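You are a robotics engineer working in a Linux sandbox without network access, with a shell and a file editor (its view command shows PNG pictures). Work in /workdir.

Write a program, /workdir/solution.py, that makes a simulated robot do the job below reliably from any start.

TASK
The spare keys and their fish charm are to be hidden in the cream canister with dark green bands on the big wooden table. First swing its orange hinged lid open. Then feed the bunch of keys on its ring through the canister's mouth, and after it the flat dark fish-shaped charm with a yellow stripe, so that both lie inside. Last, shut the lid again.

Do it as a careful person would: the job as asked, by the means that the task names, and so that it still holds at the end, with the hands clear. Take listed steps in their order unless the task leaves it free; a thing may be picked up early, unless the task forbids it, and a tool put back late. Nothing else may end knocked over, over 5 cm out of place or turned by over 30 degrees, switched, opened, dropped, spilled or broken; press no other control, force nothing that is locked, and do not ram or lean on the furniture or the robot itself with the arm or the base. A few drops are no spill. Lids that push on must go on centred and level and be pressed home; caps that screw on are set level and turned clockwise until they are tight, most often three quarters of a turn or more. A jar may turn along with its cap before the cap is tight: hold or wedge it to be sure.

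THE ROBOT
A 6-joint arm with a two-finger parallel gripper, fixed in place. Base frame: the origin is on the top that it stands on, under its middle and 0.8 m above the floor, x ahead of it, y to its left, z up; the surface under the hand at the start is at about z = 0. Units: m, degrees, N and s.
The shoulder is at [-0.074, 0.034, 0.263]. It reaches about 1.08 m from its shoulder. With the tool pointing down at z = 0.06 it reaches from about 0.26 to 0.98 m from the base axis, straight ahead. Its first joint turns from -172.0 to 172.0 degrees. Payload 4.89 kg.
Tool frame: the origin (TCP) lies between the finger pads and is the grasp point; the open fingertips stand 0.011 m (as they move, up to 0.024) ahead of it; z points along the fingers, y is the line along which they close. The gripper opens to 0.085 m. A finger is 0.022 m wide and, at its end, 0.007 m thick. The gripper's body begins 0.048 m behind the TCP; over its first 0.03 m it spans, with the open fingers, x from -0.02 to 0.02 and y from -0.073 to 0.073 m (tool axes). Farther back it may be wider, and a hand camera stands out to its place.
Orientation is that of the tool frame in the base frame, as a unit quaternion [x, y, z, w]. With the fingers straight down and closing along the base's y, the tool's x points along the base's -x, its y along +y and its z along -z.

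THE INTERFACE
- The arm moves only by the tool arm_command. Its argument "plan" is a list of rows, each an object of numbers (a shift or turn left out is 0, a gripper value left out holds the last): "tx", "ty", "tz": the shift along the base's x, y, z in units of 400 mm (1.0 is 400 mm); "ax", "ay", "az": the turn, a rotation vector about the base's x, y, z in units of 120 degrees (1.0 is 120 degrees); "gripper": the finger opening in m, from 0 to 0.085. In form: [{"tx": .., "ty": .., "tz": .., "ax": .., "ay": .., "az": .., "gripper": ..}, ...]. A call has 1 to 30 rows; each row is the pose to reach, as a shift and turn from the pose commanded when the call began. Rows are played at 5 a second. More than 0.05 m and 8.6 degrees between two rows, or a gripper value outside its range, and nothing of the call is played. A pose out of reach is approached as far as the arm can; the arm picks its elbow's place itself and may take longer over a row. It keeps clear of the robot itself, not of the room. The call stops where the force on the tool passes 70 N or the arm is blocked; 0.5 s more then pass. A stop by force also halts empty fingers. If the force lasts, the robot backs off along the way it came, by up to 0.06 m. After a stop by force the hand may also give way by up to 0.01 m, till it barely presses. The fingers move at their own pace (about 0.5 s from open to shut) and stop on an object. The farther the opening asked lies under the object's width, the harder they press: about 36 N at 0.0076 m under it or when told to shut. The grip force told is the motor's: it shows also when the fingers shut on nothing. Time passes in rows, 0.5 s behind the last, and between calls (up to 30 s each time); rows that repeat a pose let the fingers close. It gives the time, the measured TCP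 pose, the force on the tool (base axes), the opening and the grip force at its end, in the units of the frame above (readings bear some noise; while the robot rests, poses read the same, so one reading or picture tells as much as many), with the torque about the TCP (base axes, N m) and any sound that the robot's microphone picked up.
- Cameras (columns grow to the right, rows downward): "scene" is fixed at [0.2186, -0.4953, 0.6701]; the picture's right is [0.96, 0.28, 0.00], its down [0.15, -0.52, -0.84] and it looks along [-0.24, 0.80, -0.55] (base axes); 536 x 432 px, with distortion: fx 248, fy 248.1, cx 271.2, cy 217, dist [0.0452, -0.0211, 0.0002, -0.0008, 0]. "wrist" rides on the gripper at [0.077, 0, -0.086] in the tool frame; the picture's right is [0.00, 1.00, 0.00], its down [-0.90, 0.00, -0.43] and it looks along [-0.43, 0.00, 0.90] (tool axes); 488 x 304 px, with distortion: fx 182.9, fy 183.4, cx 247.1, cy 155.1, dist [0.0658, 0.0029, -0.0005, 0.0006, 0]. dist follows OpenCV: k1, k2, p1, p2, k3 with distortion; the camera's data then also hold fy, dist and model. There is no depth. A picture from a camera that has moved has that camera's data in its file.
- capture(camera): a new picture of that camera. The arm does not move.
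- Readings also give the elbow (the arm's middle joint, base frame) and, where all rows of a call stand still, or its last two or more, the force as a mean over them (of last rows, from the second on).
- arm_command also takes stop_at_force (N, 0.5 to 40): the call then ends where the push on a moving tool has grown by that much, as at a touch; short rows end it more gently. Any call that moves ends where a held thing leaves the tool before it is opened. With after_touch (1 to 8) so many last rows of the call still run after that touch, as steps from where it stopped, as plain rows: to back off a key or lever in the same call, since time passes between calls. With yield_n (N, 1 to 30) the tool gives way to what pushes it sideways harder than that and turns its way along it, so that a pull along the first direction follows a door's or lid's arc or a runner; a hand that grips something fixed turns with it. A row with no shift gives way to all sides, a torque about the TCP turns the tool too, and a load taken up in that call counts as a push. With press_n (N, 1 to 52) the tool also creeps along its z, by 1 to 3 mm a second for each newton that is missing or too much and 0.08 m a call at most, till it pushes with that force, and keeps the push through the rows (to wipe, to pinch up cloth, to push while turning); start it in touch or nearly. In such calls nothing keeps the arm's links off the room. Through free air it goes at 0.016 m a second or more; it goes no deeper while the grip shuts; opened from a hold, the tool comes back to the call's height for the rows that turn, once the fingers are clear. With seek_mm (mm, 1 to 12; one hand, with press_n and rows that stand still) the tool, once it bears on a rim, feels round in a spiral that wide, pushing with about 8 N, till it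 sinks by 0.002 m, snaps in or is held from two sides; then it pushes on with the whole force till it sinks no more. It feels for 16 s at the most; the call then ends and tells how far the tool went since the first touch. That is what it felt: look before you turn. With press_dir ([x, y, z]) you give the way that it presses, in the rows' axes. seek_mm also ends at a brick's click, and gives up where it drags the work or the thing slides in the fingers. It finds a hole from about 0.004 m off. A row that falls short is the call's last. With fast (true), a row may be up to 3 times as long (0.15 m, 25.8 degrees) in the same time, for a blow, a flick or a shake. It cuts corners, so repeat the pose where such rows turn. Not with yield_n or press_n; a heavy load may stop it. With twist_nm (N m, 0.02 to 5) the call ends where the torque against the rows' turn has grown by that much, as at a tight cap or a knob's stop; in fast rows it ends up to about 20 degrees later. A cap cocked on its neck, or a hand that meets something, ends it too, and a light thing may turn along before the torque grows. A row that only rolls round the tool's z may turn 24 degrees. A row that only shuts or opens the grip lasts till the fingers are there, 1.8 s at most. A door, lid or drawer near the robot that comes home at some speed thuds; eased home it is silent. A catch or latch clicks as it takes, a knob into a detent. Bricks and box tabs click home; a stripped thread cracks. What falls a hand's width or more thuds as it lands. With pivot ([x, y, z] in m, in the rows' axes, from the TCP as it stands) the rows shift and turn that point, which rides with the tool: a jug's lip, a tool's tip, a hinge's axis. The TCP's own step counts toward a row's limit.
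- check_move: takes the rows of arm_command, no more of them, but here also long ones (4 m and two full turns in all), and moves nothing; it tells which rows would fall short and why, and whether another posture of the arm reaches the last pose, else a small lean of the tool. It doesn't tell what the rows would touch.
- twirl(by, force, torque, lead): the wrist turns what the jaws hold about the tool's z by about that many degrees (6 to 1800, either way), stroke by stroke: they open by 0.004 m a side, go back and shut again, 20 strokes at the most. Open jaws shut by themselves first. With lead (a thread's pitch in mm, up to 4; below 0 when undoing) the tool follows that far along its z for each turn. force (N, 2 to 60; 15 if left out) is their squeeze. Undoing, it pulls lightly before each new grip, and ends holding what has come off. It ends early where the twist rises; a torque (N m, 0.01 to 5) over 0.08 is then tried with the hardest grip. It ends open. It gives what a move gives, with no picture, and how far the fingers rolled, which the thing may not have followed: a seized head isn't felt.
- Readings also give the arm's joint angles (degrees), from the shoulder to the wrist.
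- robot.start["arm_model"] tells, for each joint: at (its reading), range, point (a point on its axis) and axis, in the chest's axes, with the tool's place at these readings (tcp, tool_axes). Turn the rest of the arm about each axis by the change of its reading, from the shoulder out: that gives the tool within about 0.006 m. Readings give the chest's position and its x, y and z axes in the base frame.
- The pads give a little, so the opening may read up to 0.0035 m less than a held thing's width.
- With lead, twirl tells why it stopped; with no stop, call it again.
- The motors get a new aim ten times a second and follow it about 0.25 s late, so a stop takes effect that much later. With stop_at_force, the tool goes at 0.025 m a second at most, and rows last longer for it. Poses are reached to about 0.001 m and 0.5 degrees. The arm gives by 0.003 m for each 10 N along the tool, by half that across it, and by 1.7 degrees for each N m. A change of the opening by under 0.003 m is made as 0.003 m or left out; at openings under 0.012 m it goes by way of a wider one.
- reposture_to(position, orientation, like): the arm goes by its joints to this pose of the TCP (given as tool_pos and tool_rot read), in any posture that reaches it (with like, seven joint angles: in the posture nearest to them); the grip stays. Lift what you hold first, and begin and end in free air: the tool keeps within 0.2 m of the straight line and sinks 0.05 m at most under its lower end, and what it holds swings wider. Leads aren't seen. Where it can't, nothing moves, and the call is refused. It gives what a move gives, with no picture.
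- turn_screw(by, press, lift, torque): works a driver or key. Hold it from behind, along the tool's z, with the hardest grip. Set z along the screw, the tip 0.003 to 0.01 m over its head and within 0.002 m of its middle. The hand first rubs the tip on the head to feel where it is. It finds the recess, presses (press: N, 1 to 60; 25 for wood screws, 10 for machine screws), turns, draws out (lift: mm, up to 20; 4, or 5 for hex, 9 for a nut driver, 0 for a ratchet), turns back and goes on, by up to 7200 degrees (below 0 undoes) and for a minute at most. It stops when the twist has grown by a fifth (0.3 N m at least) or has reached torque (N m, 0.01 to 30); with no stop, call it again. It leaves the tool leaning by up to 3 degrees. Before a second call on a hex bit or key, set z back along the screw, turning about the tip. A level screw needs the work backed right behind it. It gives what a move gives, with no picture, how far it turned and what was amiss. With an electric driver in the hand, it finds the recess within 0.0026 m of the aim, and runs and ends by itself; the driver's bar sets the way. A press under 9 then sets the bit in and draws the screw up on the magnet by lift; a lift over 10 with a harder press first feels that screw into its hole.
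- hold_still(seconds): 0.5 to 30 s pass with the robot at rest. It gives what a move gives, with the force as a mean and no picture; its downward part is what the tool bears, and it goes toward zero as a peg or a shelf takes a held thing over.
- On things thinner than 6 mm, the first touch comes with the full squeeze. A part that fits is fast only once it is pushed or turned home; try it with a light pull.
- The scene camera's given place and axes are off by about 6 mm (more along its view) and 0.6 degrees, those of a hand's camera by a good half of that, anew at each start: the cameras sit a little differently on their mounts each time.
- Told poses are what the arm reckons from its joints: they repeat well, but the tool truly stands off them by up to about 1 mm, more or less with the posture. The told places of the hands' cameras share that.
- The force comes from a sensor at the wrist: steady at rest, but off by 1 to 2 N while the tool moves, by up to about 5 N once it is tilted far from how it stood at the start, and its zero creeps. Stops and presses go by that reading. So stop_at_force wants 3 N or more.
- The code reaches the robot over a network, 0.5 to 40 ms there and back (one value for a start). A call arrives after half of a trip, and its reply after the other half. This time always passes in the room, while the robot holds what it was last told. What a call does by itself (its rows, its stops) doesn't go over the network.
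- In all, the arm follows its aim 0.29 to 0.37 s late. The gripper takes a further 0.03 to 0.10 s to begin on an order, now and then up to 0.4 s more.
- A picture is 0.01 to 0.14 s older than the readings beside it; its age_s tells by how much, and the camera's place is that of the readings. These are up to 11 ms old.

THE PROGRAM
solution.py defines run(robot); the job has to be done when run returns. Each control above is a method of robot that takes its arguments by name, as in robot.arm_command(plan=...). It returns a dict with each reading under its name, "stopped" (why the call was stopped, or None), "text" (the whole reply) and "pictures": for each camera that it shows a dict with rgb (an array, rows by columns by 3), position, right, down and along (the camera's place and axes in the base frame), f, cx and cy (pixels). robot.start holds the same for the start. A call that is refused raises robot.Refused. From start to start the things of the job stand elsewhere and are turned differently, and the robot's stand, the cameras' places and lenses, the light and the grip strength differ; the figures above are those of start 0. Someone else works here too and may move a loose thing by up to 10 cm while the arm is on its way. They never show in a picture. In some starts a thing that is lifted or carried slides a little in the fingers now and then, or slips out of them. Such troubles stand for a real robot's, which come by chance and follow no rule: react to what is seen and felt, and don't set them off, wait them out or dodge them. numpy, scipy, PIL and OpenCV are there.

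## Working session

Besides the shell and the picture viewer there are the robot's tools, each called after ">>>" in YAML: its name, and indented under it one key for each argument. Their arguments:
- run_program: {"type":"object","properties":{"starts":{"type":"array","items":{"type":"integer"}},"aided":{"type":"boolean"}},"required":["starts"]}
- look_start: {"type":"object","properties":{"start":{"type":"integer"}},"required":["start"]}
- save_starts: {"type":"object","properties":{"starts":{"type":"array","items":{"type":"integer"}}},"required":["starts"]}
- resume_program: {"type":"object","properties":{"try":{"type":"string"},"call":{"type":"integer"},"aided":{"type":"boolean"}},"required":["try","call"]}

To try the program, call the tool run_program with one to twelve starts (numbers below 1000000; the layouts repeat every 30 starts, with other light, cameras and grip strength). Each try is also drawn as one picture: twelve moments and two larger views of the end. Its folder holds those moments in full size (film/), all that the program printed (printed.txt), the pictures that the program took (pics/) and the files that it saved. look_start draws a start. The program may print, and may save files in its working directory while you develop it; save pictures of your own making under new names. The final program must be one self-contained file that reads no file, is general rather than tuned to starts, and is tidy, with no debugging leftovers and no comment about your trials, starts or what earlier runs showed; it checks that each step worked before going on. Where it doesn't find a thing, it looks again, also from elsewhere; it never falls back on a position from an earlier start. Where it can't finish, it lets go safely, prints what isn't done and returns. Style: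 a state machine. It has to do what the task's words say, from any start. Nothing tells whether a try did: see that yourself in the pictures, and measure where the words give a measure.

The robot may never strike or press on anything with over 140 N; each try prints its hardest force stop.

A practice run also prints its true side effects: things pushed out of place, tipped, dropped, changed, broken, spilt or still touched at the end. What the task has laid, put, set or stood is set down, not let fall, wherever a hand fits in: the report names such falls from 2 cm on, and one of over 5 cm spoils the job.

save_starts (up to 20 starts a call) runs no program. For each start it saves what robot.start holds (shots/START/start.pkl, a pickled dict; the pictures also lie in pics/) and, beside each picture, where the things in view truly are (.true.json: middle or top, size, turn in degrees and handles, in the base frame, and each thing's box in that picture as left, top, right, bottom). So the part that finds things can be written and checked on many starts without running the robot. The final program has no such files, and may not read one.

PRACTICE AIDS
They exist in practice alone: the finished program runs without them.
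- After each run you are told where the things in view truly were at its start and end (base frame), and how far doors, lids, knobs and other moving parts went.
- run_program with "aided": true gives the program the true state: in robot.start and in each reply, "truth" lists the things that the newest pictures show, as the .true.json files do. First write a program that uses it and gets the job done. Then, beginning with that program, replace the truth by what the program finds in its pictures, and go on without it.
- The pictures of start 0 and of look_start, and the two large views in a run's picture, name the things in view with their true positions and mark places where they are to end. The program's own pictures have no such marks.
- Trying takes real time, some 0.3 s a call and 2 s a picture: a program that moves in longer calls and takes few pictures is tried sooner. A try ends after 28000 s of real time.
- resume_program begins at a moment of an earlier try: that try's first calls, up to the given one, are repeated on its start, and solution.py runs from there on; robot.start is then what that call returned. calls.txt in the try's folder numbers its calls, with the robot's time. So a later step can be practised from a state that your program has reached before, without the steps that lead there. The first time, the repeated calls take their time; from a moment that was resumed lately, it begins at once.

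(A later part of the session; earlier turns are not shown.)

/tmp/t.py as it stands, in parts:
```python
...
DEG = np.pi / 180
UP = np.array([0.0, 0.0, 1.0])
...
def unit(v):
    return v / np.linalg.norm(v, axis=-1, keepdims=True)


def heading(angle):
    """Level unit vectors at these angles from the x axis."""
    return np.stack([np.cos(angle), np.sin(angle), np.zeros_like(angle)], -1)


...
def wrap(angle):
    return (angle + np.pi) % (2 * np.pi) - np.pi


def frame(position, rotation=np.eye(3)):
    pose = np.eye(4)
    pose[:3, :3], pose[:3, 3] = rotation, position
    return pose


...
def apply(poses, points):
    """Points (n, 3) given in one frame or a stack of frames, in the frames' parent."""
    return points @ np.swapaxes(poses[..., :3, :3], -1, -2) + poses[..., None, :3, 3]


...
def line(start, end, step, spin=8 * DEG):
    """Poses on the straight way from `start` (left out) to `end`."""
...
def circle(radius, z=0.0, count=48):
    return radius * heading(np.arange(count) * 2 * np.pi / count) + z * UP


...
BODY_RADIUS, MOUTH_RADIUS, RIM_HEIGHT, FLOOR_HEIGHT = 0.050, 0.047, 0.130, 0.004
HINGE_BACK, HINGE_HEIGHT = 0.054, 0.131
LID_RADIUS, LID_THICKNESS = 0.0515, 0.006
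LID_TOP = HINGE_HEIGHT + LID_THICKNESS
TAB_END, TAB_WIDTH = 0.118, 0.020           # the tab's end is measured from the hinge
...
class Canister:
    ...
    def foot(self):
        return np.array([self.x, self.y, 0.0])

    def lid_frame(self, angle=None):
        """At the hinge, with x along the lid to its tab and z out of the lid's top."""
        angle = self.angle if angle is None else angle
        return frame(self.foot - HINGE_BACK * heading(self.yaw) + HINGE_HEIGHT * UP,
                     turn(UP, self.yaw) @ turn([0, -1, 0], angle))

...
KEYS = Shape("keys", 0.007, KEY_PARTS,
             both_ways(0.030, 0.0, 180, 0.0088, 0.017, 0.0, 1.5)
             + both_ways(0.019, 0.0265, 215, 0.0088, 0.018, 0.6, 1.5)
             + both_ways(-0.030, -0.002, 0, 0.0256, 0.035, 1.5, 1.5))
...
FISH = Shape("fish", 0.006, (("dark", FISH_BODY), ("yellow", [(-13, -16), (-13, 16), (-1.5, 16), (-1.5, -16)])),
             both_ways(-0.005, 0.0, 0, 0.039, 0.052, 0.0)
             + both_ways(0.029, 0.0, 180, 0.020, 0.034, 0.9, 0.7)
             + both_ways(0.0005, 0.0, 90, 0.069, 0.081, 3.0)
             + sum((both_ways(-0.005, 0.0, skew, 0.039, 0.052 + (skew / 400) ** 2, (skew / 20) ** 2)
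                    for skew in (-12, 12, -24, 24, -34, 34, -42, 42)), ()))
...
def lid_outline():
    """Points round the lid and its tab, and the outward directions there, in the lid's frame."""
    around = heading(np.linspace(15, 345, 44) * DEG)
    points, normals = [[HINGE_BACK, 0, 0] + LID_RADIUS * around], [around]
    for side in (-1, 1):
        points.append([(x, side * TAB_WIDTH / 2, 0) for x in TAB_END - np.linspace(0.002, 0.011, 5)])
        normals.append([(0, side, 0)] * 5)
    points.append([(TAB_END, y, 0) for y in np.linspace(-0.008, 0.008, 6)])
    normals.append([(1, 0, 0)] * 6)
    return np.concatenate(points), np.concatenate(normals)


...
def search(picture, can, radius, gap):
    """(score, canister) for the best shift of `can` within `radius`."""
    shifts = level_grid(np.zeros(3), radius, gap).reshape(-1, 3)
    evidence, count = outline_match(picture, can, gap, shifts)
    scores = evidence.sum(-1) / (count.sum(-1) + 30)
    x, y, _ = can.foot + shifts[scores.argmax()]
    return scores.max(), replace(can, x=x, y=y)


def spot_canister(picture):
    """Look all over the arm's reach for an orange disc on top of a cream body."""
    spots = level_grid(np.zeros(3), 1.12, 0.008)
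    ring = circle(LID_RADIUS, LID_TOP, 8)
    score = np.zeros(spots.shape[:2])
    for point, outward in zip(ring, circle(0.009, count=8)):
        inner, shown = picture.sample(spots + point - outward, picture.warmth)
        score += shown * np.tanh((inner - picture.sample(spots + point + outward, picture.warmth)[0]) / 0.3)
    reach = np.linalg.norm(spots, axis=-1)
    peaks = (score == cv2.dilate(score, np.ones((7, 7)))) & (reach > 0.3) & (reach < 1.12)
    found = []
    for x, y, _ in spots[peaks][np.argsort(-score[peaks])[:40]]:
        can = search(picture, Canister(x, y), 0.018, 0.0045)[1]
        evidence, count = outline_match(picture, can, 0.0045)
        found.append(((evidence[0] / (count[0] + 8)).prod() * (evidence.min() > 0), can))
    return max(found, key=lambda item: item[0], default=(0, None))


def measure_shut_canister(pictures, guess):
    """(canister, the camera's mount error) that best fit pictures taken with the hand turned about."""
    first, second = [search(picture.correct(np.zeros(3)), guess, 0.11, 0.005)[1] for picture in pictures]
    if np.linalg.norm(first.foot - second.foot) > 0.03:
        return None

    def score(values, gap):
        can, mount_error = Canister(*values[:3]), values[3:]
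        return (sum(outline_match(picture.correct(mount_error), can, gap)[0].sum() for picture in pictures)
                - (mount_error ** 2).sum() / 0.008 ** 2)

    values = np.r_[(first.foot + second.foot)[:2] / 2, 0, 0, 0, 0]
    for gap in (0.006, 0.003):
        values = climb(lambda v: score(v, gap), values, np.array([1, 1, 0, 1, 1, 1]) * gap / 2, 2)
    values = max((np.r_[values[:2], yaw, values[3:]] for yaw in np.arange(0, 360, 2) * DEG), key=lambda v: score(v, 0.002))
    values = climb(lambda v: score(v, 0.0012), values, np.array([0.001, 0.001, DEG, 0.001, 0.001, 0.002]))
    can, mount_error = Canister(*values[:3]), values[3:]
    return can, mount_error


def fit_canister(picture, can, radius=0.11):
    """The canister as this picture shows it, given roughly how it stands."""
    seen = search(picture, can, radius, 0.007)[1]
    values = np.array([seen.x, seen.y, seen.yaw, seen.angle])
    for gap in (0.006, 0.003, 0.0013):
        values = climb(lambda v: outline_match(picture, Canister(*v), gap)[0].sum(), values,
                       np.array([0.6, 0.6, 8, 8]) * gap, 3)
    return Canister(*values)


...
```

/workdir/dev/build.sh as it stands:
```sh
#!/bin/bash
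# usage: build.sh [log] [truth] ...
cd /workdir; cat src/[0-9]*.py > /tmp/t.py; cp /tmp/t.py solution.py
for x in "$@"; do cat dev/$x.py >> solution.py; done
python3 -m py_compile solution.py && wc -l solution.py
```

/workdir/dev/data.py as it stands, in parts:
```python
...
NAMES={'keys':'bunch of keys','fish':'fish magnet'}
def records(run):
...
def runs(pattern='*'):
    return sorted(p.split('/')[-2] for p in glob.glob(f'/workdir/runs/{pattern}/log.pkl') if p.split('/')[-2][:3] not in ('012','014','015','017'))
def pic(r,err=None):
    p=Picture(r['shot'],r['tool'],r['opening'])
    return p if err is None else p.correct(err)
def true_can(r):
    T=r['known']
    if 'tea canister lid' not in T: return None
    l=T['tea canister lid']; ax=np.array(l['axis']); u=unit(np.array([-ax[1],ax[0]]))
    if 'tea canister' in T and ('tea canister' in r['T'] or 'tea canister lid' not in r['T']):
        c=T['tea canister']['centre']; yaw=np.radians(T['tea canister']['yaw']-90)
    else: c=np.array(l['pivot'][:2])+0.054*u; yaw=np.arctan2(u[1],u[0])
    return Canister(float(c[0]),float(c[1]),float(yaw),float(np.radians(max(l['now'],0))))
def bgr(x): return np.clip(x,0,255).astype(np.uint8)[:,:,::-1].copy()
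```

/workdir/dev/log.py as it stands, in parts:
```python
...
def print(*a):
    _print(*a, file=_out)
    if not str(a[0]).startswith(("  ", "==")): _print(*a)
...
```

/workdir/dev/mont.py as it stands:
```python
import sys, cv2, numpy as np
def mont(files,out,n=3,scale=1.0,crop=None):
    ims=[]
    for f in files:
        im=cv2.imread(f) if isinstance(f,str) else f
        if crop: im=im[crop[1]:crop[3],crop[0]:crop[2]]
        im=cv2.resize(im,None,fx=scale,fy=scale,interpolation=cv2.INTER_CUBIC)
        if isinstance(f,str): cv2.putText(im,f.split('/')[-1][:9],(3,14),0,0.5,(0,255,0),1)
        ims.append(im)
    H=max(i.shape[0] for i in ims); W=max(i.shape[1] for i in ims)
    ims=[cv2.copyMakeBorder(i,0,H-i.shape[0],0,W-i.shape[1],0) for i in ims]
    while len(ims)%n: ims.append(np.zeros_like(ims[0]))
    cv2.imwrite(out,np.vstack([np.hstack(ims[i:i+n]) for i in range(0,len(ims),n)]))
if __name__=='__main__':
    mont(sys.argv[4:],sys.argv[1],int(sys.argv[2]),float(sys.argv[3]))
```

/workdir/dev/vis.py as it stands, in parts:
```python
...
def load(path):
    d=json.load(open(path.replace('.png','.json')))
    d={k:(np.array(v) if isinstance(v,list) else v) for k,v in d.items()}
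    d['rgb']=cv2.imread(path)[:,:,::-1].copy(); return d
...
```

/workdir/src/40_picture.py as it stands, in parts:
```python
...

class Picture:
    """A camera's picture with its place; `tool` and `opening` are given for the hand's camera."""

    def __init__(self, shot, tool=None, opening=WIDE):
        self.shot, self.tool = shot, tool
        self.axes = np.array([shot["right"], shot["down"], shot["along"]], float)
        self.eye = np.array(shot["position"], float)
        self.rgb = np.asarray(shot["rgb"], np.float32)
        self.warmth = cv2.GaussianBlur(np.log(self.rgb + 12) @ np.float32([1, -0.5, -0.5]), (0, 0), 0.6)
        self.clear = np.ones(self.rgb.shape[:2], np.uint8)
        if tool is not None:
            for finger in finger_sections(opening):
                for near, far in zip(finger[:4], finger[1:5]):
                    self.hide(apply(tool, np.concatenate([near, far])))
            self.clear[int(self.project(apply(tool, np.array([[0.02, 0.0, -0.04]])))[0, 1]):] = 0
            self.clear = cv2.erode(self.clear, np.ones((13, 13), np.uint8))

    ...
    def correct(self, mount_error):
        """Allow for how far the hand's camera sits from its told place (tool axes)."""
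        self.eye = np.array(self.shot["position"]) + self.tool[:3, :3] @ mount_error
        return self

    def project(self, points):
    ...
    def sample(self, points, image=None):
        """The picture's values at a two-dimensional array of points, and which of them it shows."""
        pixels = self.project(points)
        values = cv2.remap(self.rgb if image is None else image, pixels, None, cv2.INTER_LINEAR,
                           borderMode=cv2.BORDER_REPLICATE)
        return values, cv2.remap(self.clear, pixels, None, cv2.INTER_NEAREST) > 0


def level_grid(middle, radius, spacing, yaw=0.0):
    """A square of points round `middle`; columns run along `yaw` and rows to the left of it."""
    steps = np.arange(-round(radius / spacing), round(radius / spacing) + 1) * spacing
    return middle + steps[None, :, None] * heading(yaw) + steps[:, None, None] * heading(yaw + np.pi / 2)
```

```bash
cd /workdir && grep -h -H "MOVED\|slipped" runs/01[5-8]*/log.txt | cut -c1-200; cat runs/018_start7/log.txt | cut -c1-150 | head -120
```

```text
runs/016_start2/log.txt:The keys slipped out of the fingers.
runs/017_start27/log.txt:MOVED call 13 t 32 find_thing fish magnet [0.05, 0.993] -90.0 -> [0.02, 0.973] -89.0 tool [0.05 1.   0.03] [-0.03  0.94  0.03]
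runs/018_start10/log.txt:MOVED call 17 t 44 push_lid_open tea canister [0.549, 0.616] -126.0 -> [0.585, 0.635] -125.0 tool [0.53 0.63 0.25] [0.53 0.63 0.2 ]
runs/018_start10/log.txt:MOVED call 18 t 48 push_lid_open tea canister [0.585, 0.635] -125.0 -> [0.624, 0.656] -124.0 tool [0.53 0.63 0.2 ] [0.56 0.61 0.23]
runs/018_start11/log.txt:MOVED call 30 t 77 pick bunch of keys [0.568, 0.499] -140.0 -> [0.591, 0.447] -142.0 tool [0.57 0.46 0.08] [0.57 0.46 0.06]
runs/018_start11/log.txt:MOVED call 31 t 79 pick bunch of keys [0.591, 0.447] -142.0 -> [0.601, 0.425] -149.0 tool [0.57 0.46 0.06] [0.57 0.46 0.04]
runs/018_start6/log.txt:The keys slipped out of the fingers.
== find_canister  None cpu 0.6
     1 t3.5 rows 14  p [0.0172 0.4822 0.3774] err [-0.2 -0.2  0.4] F [-0.2, -0.1, -0.6] op 0.0851  
   pic 2 eye [-0.0009  0.3893  0.4429] keys [0.097, 0.754, 0.003] -107.0/0 gnet [0.0, 0.893, 0.003] -90.0/0 ster [0.059, 0.549, 0.065] 80.0/0  lid [0.
== measure_canister  can 0.0590 0.5490 yaw -10.0 lid -0.0 cpu 0.6
     3 t8.2 rows 20  p [0.1162 0.4924 0.2169] err [ 0.  -0.2  0. ] F [-1.7, -0.2, -0.3] op 0.0851  
   pic 4 eye [0.0596 0.4995 0.3173] keys [0.097, 0.754, 0.003] -107.0/0 gnet [0.0, 0.893, 0.003] -90.0/0  lid [0.06, 0.549, 0.134] -0.0/None
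     5 t12.2 rows 16  p [0.064  0.5182 0.2128] err [ 0.5  0.2 -0.3] F [-0.7, 0.1, -0.2] op 0.0851  
     6 t16.1 rows 16  p [0.0074 0.5396 0.2224] err [ 0.4 -0.2 -0. ] F [0.3, 0.0, 0.1] op 0.0851  
   pic 7 eye [0.0599 0.4997 0.3172] keys [0.097, 0.754, 0.003] -107.0/0 gnet [0.0, 0.893, 0.003] -90.0/0  lid [0.06, 0.549, 0.134] -0.0/None
== find_thing keys can 0.0590 0.5490 yaw -10.0 lid -0.0 cpu 0.9
== find_thing fish can 0.0590 0.5490 yaw -10.0 lid -0.0 cpu 1.1
== lift_lid fish can 0.0590 0.5490 yaw -10.0 lid -0.0 cpu 1.9
     8 t21.8 rows 16  p [0.0853 0.5346 0.1935] err [ 0.3  0.1 -0.2] F [-0.9, 0.4, -0.1] op 0.04  
     9 t25.6 rows 16  p [0.1556 0.5322 0.1855] err [0.  0.2 0.7] F [-0.9, 0.4, -0.8] op 0.04  
   pic 10 eye [0.133  0.5372 0.2985] keys [0.097, 0.754, 0.003] -107.0/0 gnet [0.0, 0.893, 0.003] -90.0/0 ster [0.059, 0.549, 0.065] 80.0/0  lid [0.06
    11 t28.3 rows 10 {'stop_at_force': 4.0} p [0.1338 0.5362 0.1457] err [ 0.4  0.3 -0.2] F [-0.9, 0.5, -0.7] op 0.04  
    12 t29.7 rows 2  p [0.1338 0.5362 0.1457] err [ 0.4  0.3 -0.2] F [-0.9, 0.1, -0.5] op 0.02  
    13 t34.4 rows 20  p [0.0568 0.5494 0.251 ] err [-0.1  0.   0.3] F [1.1, -0.5, -1.0] op 0.02  
    14 t35.6 rows 2  p [0.0569 0.5494 0.251 ] err [-0.   0.   0.3] F [1.0, -0.3, -0.3] op 0.0403  
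    15 t36.8 rows 3  p [0.0349 0.553  0.2898] err [-0.  -0.3 -0.3] F [0.9, -0.9, 0.7] op 0.0403  
== push_lid_open keys can 0.0590 0.5490 yaw -10.0 lid 60.0 cpu 2.6
    16 t41.9 rows 20  p [0.0655 0.5405 0.2816] err [-0.3  0.2  0.2] F [0.7, 0.0, -0.3] op 0.0  
    17 t46.4 rows 19  p [0.0859 0.5442 0.2499] err [ 0.3 -0.1  0. ] F [-0.7, -0.1, -0.3] op 0.0  
    18 t47.6 rows 3  p [0.0859 0.5442 0.1998] err [ 0.3 -0.1 -0.1] F [-0.3, 0.5, -0.4] op 0.0  
    19 t51.2 rows 15 {'stop_at_force': 6.0} p [0.0485 0.5512 0.2347] err [ 0.3  0.3 -0.2] F [-0.2, 0.1, -0.7] op 0.0  
    20 t54.6 rows 14 {'stop_at_force': 6.0} p [-0.0028  0.56    0.2422] err [-0.5  0.2 -0.1] F [-0.1, 0.1, -0.1] op 0.0  
    21 t55.7 rows 2  p [0.0265 0.5546 0.2522] err [-0.2 -0.2  0. ] F [-0.5, 0.4, -0.8] op 0.0  
== check_lid keys can 0.0590 0.5490 yaw -10.0 lid 105.0 cpu 3.1
    22 t59.9 rows 17  p [0.0792 0.6117 0.2552] err [ 0.5  0.2 -0.1] F [0.4, -0.3, -0.2] op 0.0  
   pic 23 eye [0.0793 0.5468 0.3503] keys [0.097, 0.754, 0.003] -107.0/0 gnet [0.0, 0.893, 0.003] -90.0/0 ster [0.059, 0.549, 0.065] 80.0/0  lid [-0.0
== pick keys can 0.0590 0.5490 yaw -10.0 lid 106.4 cpu 3.5
    24 t64.4 rows 15  p [0.0966 0.666  0.2052] err [ 0.2 -0.  -0.2] F [-0.1, -0.3, -0.1] op 0.0  
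    25 t67.9 rows 14  p [0.1113 0.7015 0.1216] err [ 0.3 -0.4  0.2] F [-0.2, 0.2, 0.0] op 0.0  
   pic 26 eye [0.098  0.7541 0.2245] keys [0.097, 0.754, 0.003] -107.0/0 gnet [0.0, 0.893, 0.003] -90.0/0 ster [0.059, 0.549, 0.065] 80.0/0  lid [-0.0
    27 t69.6 rows 4  p [0.1168 0.7263 0.0755] err [-0.5 -0.2 -0.3] F [-0.1, 0.2, -0.5] op 0.018  
   pic 28 eye [0.0985 0.7852 0.174 ] keys [0.097, 0.754, 0.003] -107.0/0 gnet [0.0, 0.893, 0.003] -90.0/0 ster [0.059, 0.549, 0.065] 80.0/0  lid [-0.0
    29 t70.5 rows 1  p [0.1171 0.7264 0.0608] err [-0.2 -0.1  0.1] F [-0.5, -0.7, -0.2] op 0.018  
    30 t72.5 rows 7 {'stop_at_force': 4.0} p [0.117  0.7268 0.0346] err [-0.3  0.3 -0.1] F [-0.2, 0.2, 0.1] op 0.018  
    31 t75.3 rows 14 {'stop_at_force': 4.0} p [0.117  0.7267 0.0255] err [-0.3  0.2  4.8] F [-0.4, 0.1, 0.4] op 0.018 stopped in row 12: the force on 
    32 t76.2 rows 1  p [0.1175 0.7256 0.0265] err [ 0.2 -0.9  0.3] F [-0.5, 0.3, -0.5] op 0.018  
    33 t77.6 rows 2  p [0.1175 0.7255 0.0264] err [ 0.2 -1.   0.2] F [-0.4, 0.3, -0.5] op 0.0088  
    34 t79.4 rows 6  p [0.1177 0.7246 0.076 ] err [ 0.2 -0.9 -0.4] F [-0.6, 0.0, -1.1] op 0.0088  
== feed keys can 0.0590 0.5490 yaw -10.0 lid 106.4 cpu 4.5
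    35 t83.1 rows 14  p [0.0921 0.6561 0.2426] err [-0.4 -0.5 -0.1] F [0.0, 0.4, -0.4] op 0.0085  
    36 t86.6 rows 14  p [0.0639 0.5668 0.1968] err [ 0.5 -0.3  0.1] F [-0.1, 0.3, -0.5] op 0.0085  
   pic 37 eye [0.0151 0.4952 0.272 ] keys [0.054, 0.543, 0.164] 15.0/19 gnet [0.0, 0.893, 0.003] -90.0/0 ster [0.059, 0.549, 0.065] 80.0/0  lid [-0.01
    38 t87.5 rows 1  p [0.0639 0.5668 0.1969] err [ 0.5 -0.3  0.2] F [0.0, 0.2, -0.5] op 0.0085  
    39 t91.9 rows 19 {'stop_at_force': 3.0} p [0.0641 0.5671 0.1204] err [ 0.7 -0.  -0.3] F [-0.7, 0.0, 0.2] op 0.0085  
    40 t93.2 rows 2  p [0.0641 0.5671 0.1203] err [ 0.7 -0.  -0.4] F [-0.4, 0.2, 0.4] op 0.0176  
    41 t94.6 rows 4  p [0.0641 0.5667 0.1963] err [ 0.7 -0.4 -0.4] F [-0.4, 0.2, -0.3] op 0.0176  
== check_inside keys can 0.0590 0.5490 yaw -10.0 lid 106.4 cpu 4.8
    42 t96.5 rows 6  p [0.0971 0.5865 0.1976] err [-0.  -0.6 -0.3] F [0.2, 0.0, -0.3] op 0.0176  
   pic 43 eye [0.0596 0.5495 0.3   ] keys [0.054, 0.553, 0.007] 31.0/0 gnet [0.0, 0.893, 0.003] -90.0/0 ster [0.059, 0.549, 0.065] 80.0/0  lid [-0.011
== pick fish can 0.0590 0.5490 yaw -10.0 lid 106.4 cpu 5.4
    44 t101.3 rows 15  p [0.0544 0.8925 0.1206] err [ 0.5 -0.5 -0.3] F [-0.1, -0.1, -0.5] op 0.0176  
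   pic 45 eye [0.0015 0.8933 0.2233] keys [0.054, 0.553, 0.007] 31.0/0 gnet [0.0, 0.893, 0.003] -90.0/0  lid [-0.011, 0.562, 0.183] 106.4/None
    46 t107.0 rows 20  p [0.0002 0.8977 0.0724] err [ 0.2 -0.3 -0.3] F [0.1, 0.4, 0.6] op 0.0527  
   pic 47 eye [0.0001 0.822  0.1589] keys [0.054, 0.553, 0.007] 31.0/0 gnet [0.0, 0.893, 0.003] -90.0/0  lid [-0.011, 0.562, 0.183] 106.4/None
    48 t107.8 rows 1  p [0.0003 0.8981 0.0555] err [ 0.3  0.1 -0.3] F [0.4, 0.1, 0.0] op 0.0527  
    49 t109.9 rows 7 {'stop_at_force': 4.0} p [0.0005 0.8977 0.0294] err [ 0.5 -0.3 -0.4] F [0.2, -0.4, 0.2] op 0.0527  
    50 t113.2 rows 14 {'stop_at_force': 4.0} p [0.0006 0.898  0.02  ] err [0.6 0.  4.2] F [0.3, 0.0, 0.9] op 0.0527 stopped in row 14: the force on th
    51 t114.0 rows 1  p [-0.0006  0.8977  0.0222] err [-0.6 -0.3 -0.3] F [0.3, -0.4, -0.4] op 0.0527  
    52 t115.8 rows 2  p [-0.0006  0.8977  0.0226] err [-0.6 -0.3  0.1] F [0.4, 0.4, 0.0] op 0.0392  
    53 t117.7 rows 6  p [-0.0007  0.8979  0.0723] err [-0.1  0.2 -0.3] F [0.2, 0.1, -0.4] op 0.0392  
== feed fish can 0.0590 0.5490 yaw -10.0 lid 106.4 cpu 7.1
    54 t121.4 rows 14  p [0.0377 0.7356 0.2341] err [-0.2 -0.8 -0.5] F [-0.2, 0.2, 0.0] op 0.0392  
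    55 t124.6 rows 13  p [0.0538 0.5518 0.1763] err [ 0.1 -0.1 -0.2] F [0.2, -0.1, 0.0] op 0.0392  
   pic 56 eye [0.1203 0.5139 0.2628] keys [0.054, 0.553, 0.007] 31.0/0 gnet [0.058, 0.549, 0.157] -30.0/0 ster [0.059, 0.549, 0.065] 80.0/0  lid [-0.0
    57 t125.6 rows 1  p [0.0538 0.5518 0.1764] err [ 0.1 -0.1 -0.1] F [0.3, 0.0, 0.0] op 0.0392  
    58 t129.2 rows 15 {'stop_at_force': 3.0} p [0.0537 0.5522 0.1163] err [-0.   0.3 -0.2] F [0.4, -0.2, 0.3] op 0.0392  
    59 t130.5 rows 2  p [0.0537 0.5522 0.1163] err [-0.   0.3 -0.2] F [0.4, 0.0, 0.2] op 0.0481  
    60 t131.7 rows 3  p [0.0535 0.5511 0.1766] err [-0.2 -0.8  0.1] F [-0.1, 0.2, -0.6] op 0.0481  
== check_inside fish can 0.0590 0.5490 yaw -10.0 lid 106.4 cpu 7.5
    61 t135.9 rows 17  p [0.0726 0.6007 0.1979] err [-0.4 -0.4 -0. ] F [0.3, 0.4, 0.6] op 0.0481  
   pic 62 eye [0.0591 0.55   0.3004] keys [0.054, 0.537, 0.013] 16.0/175 gnet [0.044, 0.553, 0.007] 89.0/180 ster [0.059, 0.549, 0.065] 80.0/0  lid [-
== shut_lid fish can 0.0590 0.5490 yaw -10.0 lid 106.4 cpu 7.8
    63 t141.0 rows 20  p [-0.0602  0.5694  0.2694] err [ 0.  -0.6  0.1] F [0.5, -0.1, 0.4] op 0.0  
    64 t142.2 rows 3  p [-0.0606  0.5697  0.2197] err [-0.4 -0.3  0.4] F [0.5, -0.2, 1.1] op 0.0  
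    65 t146.7 rows 15 {'stop_at_force': 8.0} p [0.0273 0.5543 0.2398] err [-0.6 -0.2  0.2] F [0.3, -0.2, 0.4] op 0.0  
    66 t151.2 rows 14 {'stop_at_force': 8.0} p [0.0862 0.5443 0.1707] err [-0.1  0.1 -0.4] F [0.5, -0.1, 0.5] op 0.0  
    67 t154.3 rows 17 {'stop_at_force': 5.0} p [0.0861 0.5443 0.1627] err [-0.1  0.   8. ] F [0.9, 0.1, 1.4] op 0.0 stopped in row 13: the force on th
    68 t155.3 rows 2  p [0.0862 0.5441 0.1929] err [ 0.1 -0.2  0.2] F [0.4, -0.4, 0.6] op 0.0  
== check_lid fish can 0.0590 0.5490 yaw -10.0 lid 0.0 cpu 8.2
    69 t157.2 rows 6  p [0.0127 0.5449 0.205 ] err [-0.1 -0.6 -0.3] F [0.6, -0.3, 0.5] op 0.0  
   pic 70 eye [0.0781 0.5461 0.3008] keys [0.054, 0.536, 0.013] 16.0/175 gnet [0.044, 0.553, 0.007] 88.0/180  lid [0.06, 0.549, 0.134] -0.0/None
    71 t158.3 rows 2  p [0.0125 0.5449 0.2356] err [-0.3 -0.6  0.3] F [0.3, 0.5, -0.2] op 0.0  
```

```bash
cd /workdir && python3 - <<'E'
import re
s=open('src/40_picture.py').read()
s=s.replace('''        self.warmth = cv2.GaussianBlur(np.log(self.rgb + 12) @ np.float32([1, -0.5, -0.5]), (0, 0), 0.6)
''','''        self.paints = paints(cv2.GaussianBlur(self.rgb, (0, 0), 0.6))
''')
s=s.replace('''class Picture:''','''ORANGE, CREAM = range(2)


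def ramp(value, start, end):
    return np.clip((value - start) / (end - start), 0, 1)


def paints(rgb):
    """How much each pixel looks like the lid's orange and like the body's cream."""
    red, green, blue = np.moveaxis(rgb + 1, -1, 0)
    hue, saturation = (green - blue) / np.maximum(red - blue, 1), 1 - blue / red
    orange = ramp(np.abs(hue - 0.33), 0.19, 0.08) * ramp(saturation, 0.5, 0.68) * ramp(red, 30, 60)
    cream = ramp(saturation, 0.5, 0.38) * ramp(green / red, 0.72, 0.82) * ramp(green, 40, 80)
    return np.dstack([orange, cream]).astype(np.float32)


class Picture:''')
open('src/40_picture.py','w').write(s)
E
cat > src/45_cansight.py <<'E'
# ------------------------------------------------------------------------- seeing the canister

def lid_outline():
    """Points round the lid and its tab, and the outward directions there, in the lid's frame."""
    around = heading(np.linspace(15, 345, 44) * DEG)
    points, normals = [[HINGE_BACK, 0, 0] + LID_RADIUS * around], [around]
    for side in (-1, 1):
        points.append([(x, side * TAB_WIDTH / 2, 0) for x in TAB_END - np.linspace(0.002, 0.011, 5)])
        normals.append([(0, side, 0)] * 5)
    points.append([(TAB_END, y, 0) for y in np.linspace(-0.008, 0.008, 6)])
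    normals.append([(1, 0, 0)] * 6)
    return np.concatenate(points), np.concatenate(normals)


LID_POINTS, LID_NORMALS = lid_outline()


def outline(can, eye):
    """The canister's outline as seen from `eye`: points, outward directions, and the paint inside."""
    lid = can.lid_frame()
    eye_at_lid = (eye - lid[:3, 3]) @ lid[:3, :3]
    edge_shows = ((eye_at_lid - LID_POINTS) * LID_NORMALS).sum(-1) > 0
    lid_points = apply(lid, LID_POINTS + np.outer(edge_shows != (eye_at_lid[2] > 0), LID_THICKNESS * UP))
    lid_normals = LID_NORMALS @ lid[:3, :3].T

    around = circle(1.0, count=48)
    offset = (eye - can.foot) * [1, 1, 0]
    wall_shows = around @ offset > BODY_RADIUS
    points = can.foot + BODY_RADIUS * around + np.outer(~wall_shows, RIM_HEIGHT * UP)
    normals, tangents = around, np.cross(UP, around)
    if np.linalg.norm(offset) > 1.3 * BODY_RADIUS:
        grazing = np.arccos(BODY_RADIUS / np.linalg.norm(offset))
        sides = heading(np.arctan2(offset[1], offset[0]) + np.repeat([-grazing, grazing], 12))
        heights = np.outer(np.tile(np.linspace(0.01, 0.12, 12), 2), UP)
        points = np.concatenate([points, can.foot + BODY_RADIUS * sides + heights])
        normals, tangents = np.concatenate([normals, sides]), np.concatenate([tangents, np.tile(UP, (24, 1))])
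    at_lid = (points - lid[:3, 3]) @ lid[:3, :3]
    part = at_lid[:, 2] / (at_lid[:, 2] - eye_at_lid[2])
    crossing = at_lid + part[:, None] * (eye_at_lid - at_lid)
    free = (part < -0.02) | (part > 1) | (np.hypot(crossing[:, 0] - HINGE_BACK, crossing[:, 1]) > LID_RADIUS + 0.002)

    points, normals = np.concatenate([lid_points, points[free]]), np.concatenate([lid_normals, normals[free]])
    across = unit(np.cross(np.concatenate([np.cross(lid[:3, 2], lid_normals), tangents[free]]), eye - points))
    outward = across * np.sign((across * normals).sum(-1, keepdims=True))
    return points, outward, np.where(np.arange(len(points)) < len(lid_points), ORANGE, CREAM)


def paint_match(picture, can, gap, shifts=np.zeros((1, 3))):
    """For each shift of the canister and each paint: at how many points of its outline the paint
    shows `gap` inside and not `gap` outside, and how many points are in the picture."""
    points, outward, paint = outline(can, picture.eye)
    points = points + shifts[:, None]
    inner, inner_shown = picture.sample(points - gap * outward, picture.paints)
    outer, outer_shown = picture.sample(points + gap * outward, picture.paints)
    counted = (inner_shown & outer_shown)[..., None] * np.eye(2)[paint]
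    return (counted * (inner - outer)).sum(1), counted.sum(1)


def search(picture, can, radius, gap):
    """(score, canister) for the best shift of `can` within `radius`."""
    shifts = level_grid(np.zeros(3), radius, gap).reshape(-1, 3)
    matched, count = paint_match(picture, can, gap, shifts)
    scores = matched.sum(-1) / (count.sum(-1) + 30)
    x, y, _ = can.foot + shifts[scores.argmax()]
    return scores.max(), replace(can, x=x, y=y)


def spot_canister(picture):
    """Look all over the arm's reach for an orange disc on top of a cream body."""
    spots = level_grid(np.zeros(3), 1.12, 0.008)
    score = np.zeros(spots.shape[:2])
    for point, outward in zip(circle(LID_RADIUS, LID_TOP, 8), circle(0.009, count=8)):
        inner, shown = picture.sample(spots + point - outward, picture.paints)
        score += shown * (inner - picture.sample(spots + point + outward, picture.paints)[0])[..., ORANGE]
    reach = np.linalg.norm(spots, axis=-1)
    peaks = (score == cv2.dilate(score, np.ones((7, 7)))) & (reach > 0.3) & (reach < 1.12)
    found = []
    for x, y, _ in spots[peaks][np.argsort(-score[peaks])[:40]]:
        can = search(picture, Canister(x, y), 0.018, 0.0045)[1]
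        matched, count = paint_match(picture, can, 0.0045)
        found.append((np.maximum(matched[0] / (count[0] + 8), 0).prod(), can))
    return max(found, key=lambda item: item[0], default=(0, None))


def edges(picture, can, reach):
    """Where the picture's colour edges lie, within `reach` pixels of the canister's outline.

    Gives how each outline point moves outward with (x, y, yaw, lid angle, the camera's place on the
    hand), how far outward its edge lies, both in pixels, and how clear that edge is.
    """
    points, outward, paint = outline(can, picture.eye)
    pixel = np.linalg.norm(points - picture.eye, axis=-1, keepdims=True) / picture.shot["f"]
    steps = np.arange(-reach - 2, reach + 2.1, 0.2)
    profiles = points[:, None] + (pixel * steps)[..., None] * outward[:, None]
    rgb, shown = picture.sample(profiles)
    painted = picture.sample(profiles, picture.paints)[0][np.arange(len(points)), :, paint]
    strength = np.linalg.norm(rgb[:, 15:-5] - rgb[:, 5:-15], axis=-1) * (0.35 + painted[:, :-20]) * (1.2 - painted[:, 20:])
    offsets = steps[10:-10][(strength / (1 + (steps[10:-10] / reach) ** 2)).argmax(-1)]
    lid, of_lid = can.lid_frame(), (paint == ORANGE)[:, None]
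    motions = [*np.eye(3)[:2], of_lid * np.cross(UP, points - can.foot),
               of_lid * np.cross(points - lid[:3, 3], lid[:3, 1]), *-picture.tool[:3, :3].T]
    slopes = np.column_stack([(motion * outward).sum(-1) for motion in motions]) / pixel
    keep = shown.all(-1)
    return slopes[keep], offsets[keep], ramp(strength.max(-1), 8, 50)[keep]


def snap(pictures, can, slack):
    """Fit the canister to the pictures' edges; `slack` is how far each unknown may well be off.

    Gives the canister, the camera's mount error, and the share and number of outline points that fit.
    """
    start = np.r_[can.x, can.y, can.yaw, can.angle, pictures[0].mount_error]
    values = start.copy()
    for reach in (9, 6, 4, 3, 2, 2):
        found = [edges(picture.correct(values[4:]), Canister(*values[:4]), reach) for picture in pictures]
        slopes, offsets, clearness = map(np.concatenate, zip(*found))
        step = np.zeros(7)
        for scale in (reach, reach / 2, reach / 4):
            weighted = slopes.T * clearness / (1 + ((offsets - slopes @ step) / scale) ** 2) ** 2
            step = np.linalg.solve(weighted @ slopes + np.diag(slack ** -2.0),
                                   weighted @ offsets + (start - values) / slack ** 2)
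        values += step
    fitting = (clearness * (np.abs(offsets - slopes @ step) < 1)).sum()
    return Canister(*values[:4]), values[4:], fitting / max(len(offsets), 1), fitting


FIXED = 1e-6


def best_turn(pictures, can, name, choices, gap):
    """The canister with that choice for its yaw or its lid's angle which the paints bear out best."""
    return max((replace(can, **{name: choice}) for choice in choices),
               key=lambda trial: sum(paint_match(picture, trial, gap)[0].sum() for picture in pictures))


def measure_shut_canister(pictures, guess):
    """(canister, the camera's mount error) that best fit pictures taken with the hand turned about."""
    first, second = [search(picture, guess, 0.11, 0.005)[1] for picture in pictures]
    if np.linalg.norm(first.foot - second.foot) > 0.03:
        return None
    can = replace(first, x=(first.x + second.x) / 2, y=(first.y + second.y) / 2)
    can, *_ = snap(pictures, can, np.array([0.01, 0.01, FIXED, FIXED, 0.004, 0.004, 0.004]))
    can = best_turn(pictures, can, "yaw", np.arange(-180, 180, 3) * DEG, 0.002)
    return snap(pictures, can, np.array([0.01, 0.01, 5 * DEG, FIXED, 0.004, 0.004, 0.004]))


def fit_canister(picture, can, radius=0.11):
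    """The canister as this picture shows it, given roughly how it stands."""
    seen = search(picture, can, radius, 0.006)[1]
    return snap([picture], seen, np.array([0.01, 0.01, 5 * DEG, 5 * DEG, FIXED, FIXED, FIXED]))


E
python3 - <<'E'
s=open('/workdir/src/40_picture.py').read()
s=s.replace('''        self.eye = np.array(shot["position"], float)
''','''        self.eye, self.mount_error = np.array(shot["position"], float), np.zeros(3)
''')
s=s.replace('''        self.eye = np.array(self.shot["position"]) + self.tool[:3, :3] @ mount_error
''','''        self.eye = np.array(self.shot["position"]) + self.tool[:3, :3] @ mount_error
        self.mount_error = mount_error.copy()
''')
open('/workdir/src/40_picture.py','w').write(s)
E
dev/build.sh; cat > dev/test_can.py <<'E'
import sys; sys.path.insert(0,'/workdir/dev')
from data import *
import time
cal={}
for run in runs(sys.argv[1] if len(sys.argv)>1 else '*'):
    R=records(run)
    f=[r for r in R if r['state']=='find_canister'][-1]; M=[r for r in R if r['state']=='measure_canister'][:2]
    tc=true_can(M[-1]); t0=time.time()
    sc,can=spot_canister(pic(f))
    out=measure_shut_canister([pic(r) for r in M],can)
    if out is None: print(run,'None'); continue
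    c,err,q,n=out; cal[run]=err
    print('%-12s spot %.2f %4.1f | err %5.1f %5.1f yaw %5.1f mount'%(run,sc,1000*np.linalg.norm(can.foot-tc.foot),*(1000*(c.foot-tc.foot)[:2]),wrap(c.yaw-tc.yaw)/DEG),(1000*err).round(1),'q %.2f %d  %.1fs'%(q,n,time.time()-t0))
pickle.dump(cal,open('/workdir/dev/cal.pkl','wb'))
E
python3 dev/test_can.py
```

```text
1281 solution.py
016_start1   spot 0.41  5.0 | err  -0.4   0.7 yaw   1.1 mount [ 0.9 -1.4 -6.7] q 0.96 114  0.6s
016_start16  spot 0.23  7.2 | err  -0.6   0.6 yaw   1.9 mount [3.1 1.5 0.6] q 0.92 110  0.5s
016_start2   spot 0.38  1.1 | err  -0.6   0.9 yaw   0.3 mount [-1.7 -1.4  2.6] q 0.92 110  0.5s
016_start20  spot 0.43  7.6 | err   0.9  -0.4 yaw   0.3 mount [-4.4  0.1  1.1] q 0.91 109  0.5s
016_start27  spot 0.24  4.3 | err   0.2   0.4 yaw  -0.0 mount [-0.1  0.5 -8.2] q 0.93 111  0.5s
016_start5   spot 0.42  2.2 | err   0.7  -1.1 yaw   0.1 mount [-0.6 -1.9 -0.9] q 0.96 114  0.5s
018_start10  spot 0.39  4.6 | err  -0.3  -1.7 yaw  -0.3 mount [-0.5 -4.1  1.8] q 0.89 107  0.5s
018_start11  spot 0.38  7.0 | err  -1.3  -0.7 yaw   0.0 mount [-4.7  2.4  0.8] q 0.89 106  0.5s
018_start12  spot 0.40  6.6 | err   1.3  -0.8 yaw  -0.1 mount [2.8 2.  2.3] q 0.98 117  0.5s
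018_start13  spot 0.38  5.1 | err  -1.3  -1.9 yaw   0.6 mount [-0.7 -2.3  4.2] q 0.93 112  0.4s
018_start14  spot 0.34  2.8 | err  -0.2   0.3 yaw   0.2 mount [-1.8  1.9  3.7] q 0.98 117  0.4s
018_start16  spot 0.24  7.2 | err  -0.7   0.7 yaw   1.8 mount [2.8 1.4 0.2] q 0.93 111  0.4s
018_start3   spot 0.40  5.2 | err   1.8   0.6 yaw  -0.7 mount [ 2.4  0.9 -0.7] q 1.00 119  0.4s
018_start4   spot 0.39  5.0 | err  -1.1   0.3 yaw   1.0 mount [ 1.7 -2.6 -3. ] q 0.85 102  0.4s
018_start6   spot 0.43  4.6 | err  -0.5  -1.2 yaw  -0.7 mount [-3.9  1.1  5.7] q 0.98 117  0.4s
018_start7   spot 0.45  4.3 | err  -0.6   1.4 yaw   0.8 mount [-2.5  2.3  5.3] q 0.86 103  0.4s
018_start8   spot 0.37  3.6 | err  -0.8  -0.5 yaw  -0.8 mount [ 3.4 -1.  -8.2] q 0.92 110  0.4s
018_start9   spot 0.34  5.1 | err  -1.9   0.1 yaw  -0.2 mount [ 4.2  1.7 -5.5] q 0.97 115  0.4s
```

```bash
cd /workdir && cat > dev/test_fit.py <<'E'
import sys; sys.path.insert(0,'/workdir/dev')
from data import *
import time, collections
cal=pickle.load(open('/workdir/dev/cal.pkl','rb')); rng=np.random.default_rng(0)
S=collections.defaultdict(list)
for run in runs(sys.argv[1] if len(sys.argv)>1 else '*'):
    for r in records(run):
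        if r['state'] in('find_canister',) or run not in cal: continue
        tc=true_can(r); p=pic(r,cal[run])
        for moved in (0,1):
            d=heading(rng.uniform(0,7))*(rng.uniform(0.04,0.1) if moved else 0.002)
            g=Canister(tc.x+d[0],tc.y+d[1],tc.yaw+rng.uniform(-8,8)*DEG*(1 if moved else .2),tc.angle+rng.uniform(-3,3)*DEG*(tc.angle>.1))
            t0=time.time(); c,_,q,n=fit_canister(p,g)
            S[r['state']+('_open' if tc.angle>.5 else '_shut'),moved].append((1000*np.linalg.norm(c.foot-tc.foot),abs(wrap(c.yaw-tc.yaw))/DEG,abs(c.angle-tc.angle)/DEG,q,n,time.time()-t0,run,r['n']))
for k,v in sorted(S.items()):
    A=np.array([x[:6] for x in v]); ok=A[:,0]<6
    print(k,len(v),'ok',ok.sum(),'max err',A[ok,:3].max(0,initial=0).round(1),'min q,n',A[ok,3:5].min(0,initial=999).round(2),'| bad max q,n',A[~ok,3:5].max(0,initial=0).round(2),'t %.2f'%A[:,5].mean(), [x[6:] for x in v if x[0]>=6 and x[4]>25][:4])
E
python3 dev/test_fit.py
```

```text
('check_inside_open', 0) 36 ok 36 max err [2.4 1.  3. ] min q,n [ 0.77 55.08] | bad max q,n [0. 0.] t 0.05 []
('check_inside_open', 1) 36 ok 36 max err [2.4 0.9 3.2] min q,n [ 0.79 53.96] | bad max q,n [0. 0.] t 0.05 []
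('check_lid_open', 0) 22 ok 22 max err [2.5 1.2 1.7] min q,n [ 0.84 80.27] | bad max q,n [0. 0.] t 0.05 []
('check_lid_open', 1) 22 ok 22 max err [2.6 8.5 2.2] min q,n [ 0.61 65.65] | bad max q,n [0. 0.] t 0.05 []
('check_lid_shut', 0) 16 ok 16 max err [2.4 1.6 1.3] min q,n [ 0.81 44.  ] | bad max q,n [0. 0.] t 0.02 []
('check_lid_shut', 1) 16 ok 16 max err [2.4 2.2 1.2] min q,n [ 0.81 44.  ] | bad max q,n [0. 0.] t 0.03 []
('feed_open', 0) 48 ok 48 max err [2.7 8.9 3.8] min q,n [ 0.63 39.85] | bad max q,n [0. 0.] t 0.06 []
('feed_open', 1) 48 ok 48 max err [ 2.7 11.5  3.2] min q,n [ 0.62 38.79] | bad max q,n [0. 0.] t 0.06 []
('lift_lid_shut', 0) 19 ok 19 max err [2.6 2.6 2.4] min q,n [ 0.66 44.58] | bad max q,n [0. 0.] t 0.03 []
('lift_lid_shut', 1) 19 ok 19 max err [2.5 2.6 2.4] min q,n [ 0.66 45.05] | bad max q,n [0. 0.] t 0.04 []
('measure_canister_shut', 0) 36 ok 36 max err [2.2 2.  2. ] min q,n [ 0.79 47.66] | bad max q,n [0. 0.] t 0.02 []
('measure_canister_shut', 1) 36 ok 36 max err [2.3 2.1 2. ] min q,n [ 0.83 49.98] | bad max q,n [0. 0.] t 0.03 []
('pick_open', 0) 101 ok 48 max err [4.9 1.6 8.3] min q,n [0.55 7.25] | bad max q,n [ 0.93 13.92] t 0.06 []
('pick_open', 1) 101 ok 47 max err [5.6 7.7 7.9] min q,n [0.45 1.6 ] | bad max q,n [ 0.86 24.09] t 0.06 []
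('pick_shut', 0) 8 ok 6 max err [3.1 1.6 0.7] min q,n [0.56 5.04] | bad max q,n [0.14 2.45] t 0.05 []
('pick_shut', 1) 8 ok 3 max err [3.1 3.7 0.9] min q,n [ 0.8  17.75] | bad max q,n [0.56 6.95] t 0.04 []
('set_aside_shut', 0) 2 ok 0 max err [0. 0. 0.] min q,n [999. 999.] | bad max q,n [0.38 6.  ] t 0.04 []
('set_aside_shut', 1) 2 ok 0 max err [0. 0. 0.] min q,n [999. 999.] | bad max q,n [0.45 7.71] t 0.04 []
```

```bash
cd /workdir && cat > /tmp/a.py <<'E'
import sys; sys.path.insert(0,'/workdir/dev')
from data import *
cal=pickle.load(open('/workdir/dev/cal.pkl','rb'))
out=[]
for shape in (KEYS,FISH):
    O=[]
    for run in runs():
        for r in records(run):
            T=r['T'].get(NAMES[shape.name])
            if r['state']!='pick' or r['target']!=shape.name or not T or T['tilt']>5: continue
            p=pic(r,cal[run]); c=np.array([*T['centre'][:2],0.005])
            if np.linalg.norm(p.eye-c)>0.2: continue
            o,s=p.sample(level_grid(c,0.05,0.00025,T['yaw']*DEG))
            if s.mean()>0.8: O.append(o)
    # align
    ref=np.mean(O,0)
    for it in range(3):
        A=[];sh=[]
        f=lambda o:np.ascontiguousarray((o[...,2]/(o.sum(-1)+30)).astype(np.float32)) 
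        for o in O:
            m=cv2.matchTemplate(f(o),f(ref)[24:-24,24:-24],cv2.TM_CCOEFF_NORMED); y,x=np.unravel_index(m.argmax(),m.shape); sh.append((x-24,y-24))
        sh=np.array(sh); sh=sh-np.round(sh.mean(0)).astype(int)
        ref=np.mean([np.roll(o,(-s[1],-s[0]),(0,1)) for o,s in zip(O,sh)],0)
    print(shape.name,len(O),'std mm',sh.std(0)/4,'max',np.abs(sh).max(0)/4)
    np.save(f'/workdir/dev/ref_{shape.name}.npy',ref)
    im=cv2.resize(bgr(ref*1.15),None,fx=2,fy=2,interpolation=cv2.INTER_CUBIC)
    for k in range(-40,41,10):
        v=int((k*4+200)*2+1); cv2.line(im,(v,0),(v,12),(0,0,0)); cv2.line(im,(0,v),(12,v),(0,0,0)); cv2.putText(im,str(k),(v-10,26),0,.45,(0,0,0)); cv2.putText(im,str(k),(14,v+4),0,.45,(0,0,0))
        for j in range(-40,41,10): cv2.circle(im,(v,int((j*4+200)*2+1)),1,(0,0,255),-1)
    for look,part in shape.parts: cv2.polylines(im,[np.int32((np.array(part)*4+200)*2+1)],True,(0,255,0),1)
    out.append(im)
mont(out,'/workdir/pics/m.png',2)
E
python3 /tmp/a.py
```

```text
keys 21 std mm [1.1381 0.8035] max [2.   1.75]
fish 24 std mm [1.546  1.3578] max [3. 3.]
```

View /workdir/pics/m.png

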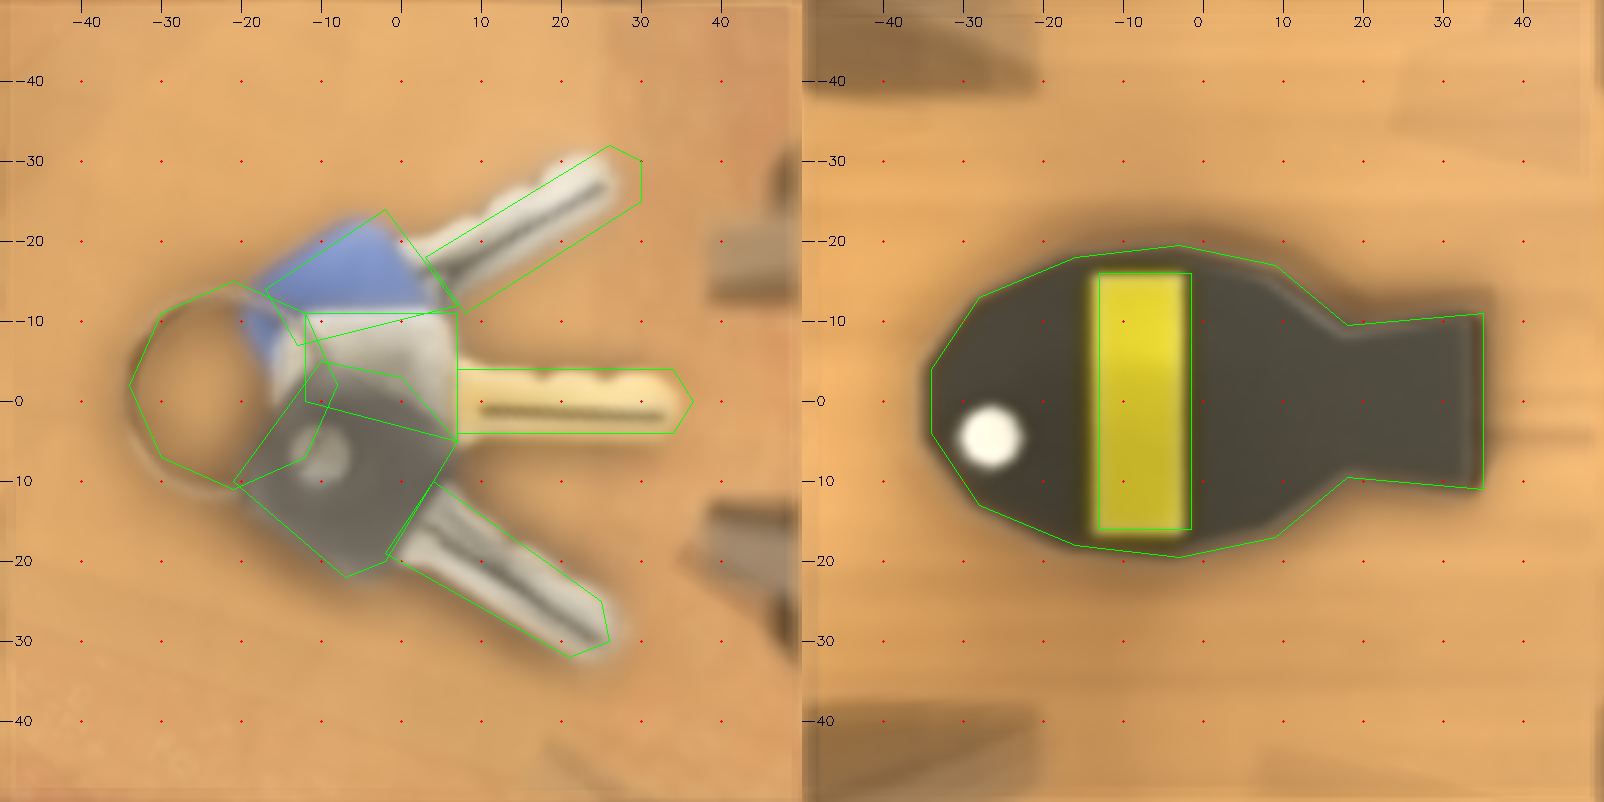

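```bash
cd /workdir && cat > /tmp/a.py <<'E'
import sys; sys.path.insert(0,'/workdir/dev')
from data import *
cal=pickle.load(open('/workdir/dev/cal.pkl','rb'))
out=[]
for run in runs():
    for r in records(run):
        if r['state']!='check_inside': continue
        p=pic(r,cal[run]); c=true_can(r)
        o,s=p.sample(level_grid(c.foot+0.008*UP,0.05,0.0006))
        im=bgr(o*1.3); K=r['known']
        cv2.putText(im,'%s k%s f%s'%(run[9:],K['bunch of keys'].get('tilt'),K['fish magnet'].get('tilt') if 'fish magnet' in K and np.hypot(*(np.array(K['fish magnet']['centre'][:2])-c.foot[:2]))<.05 else '-'),(2,12),0,.4,(0,0,255)); out.append(im)
mont(out,'/workdir/pics/m.png',9)
E
python3 /tmp/a.py
```

```text
(no output)
```

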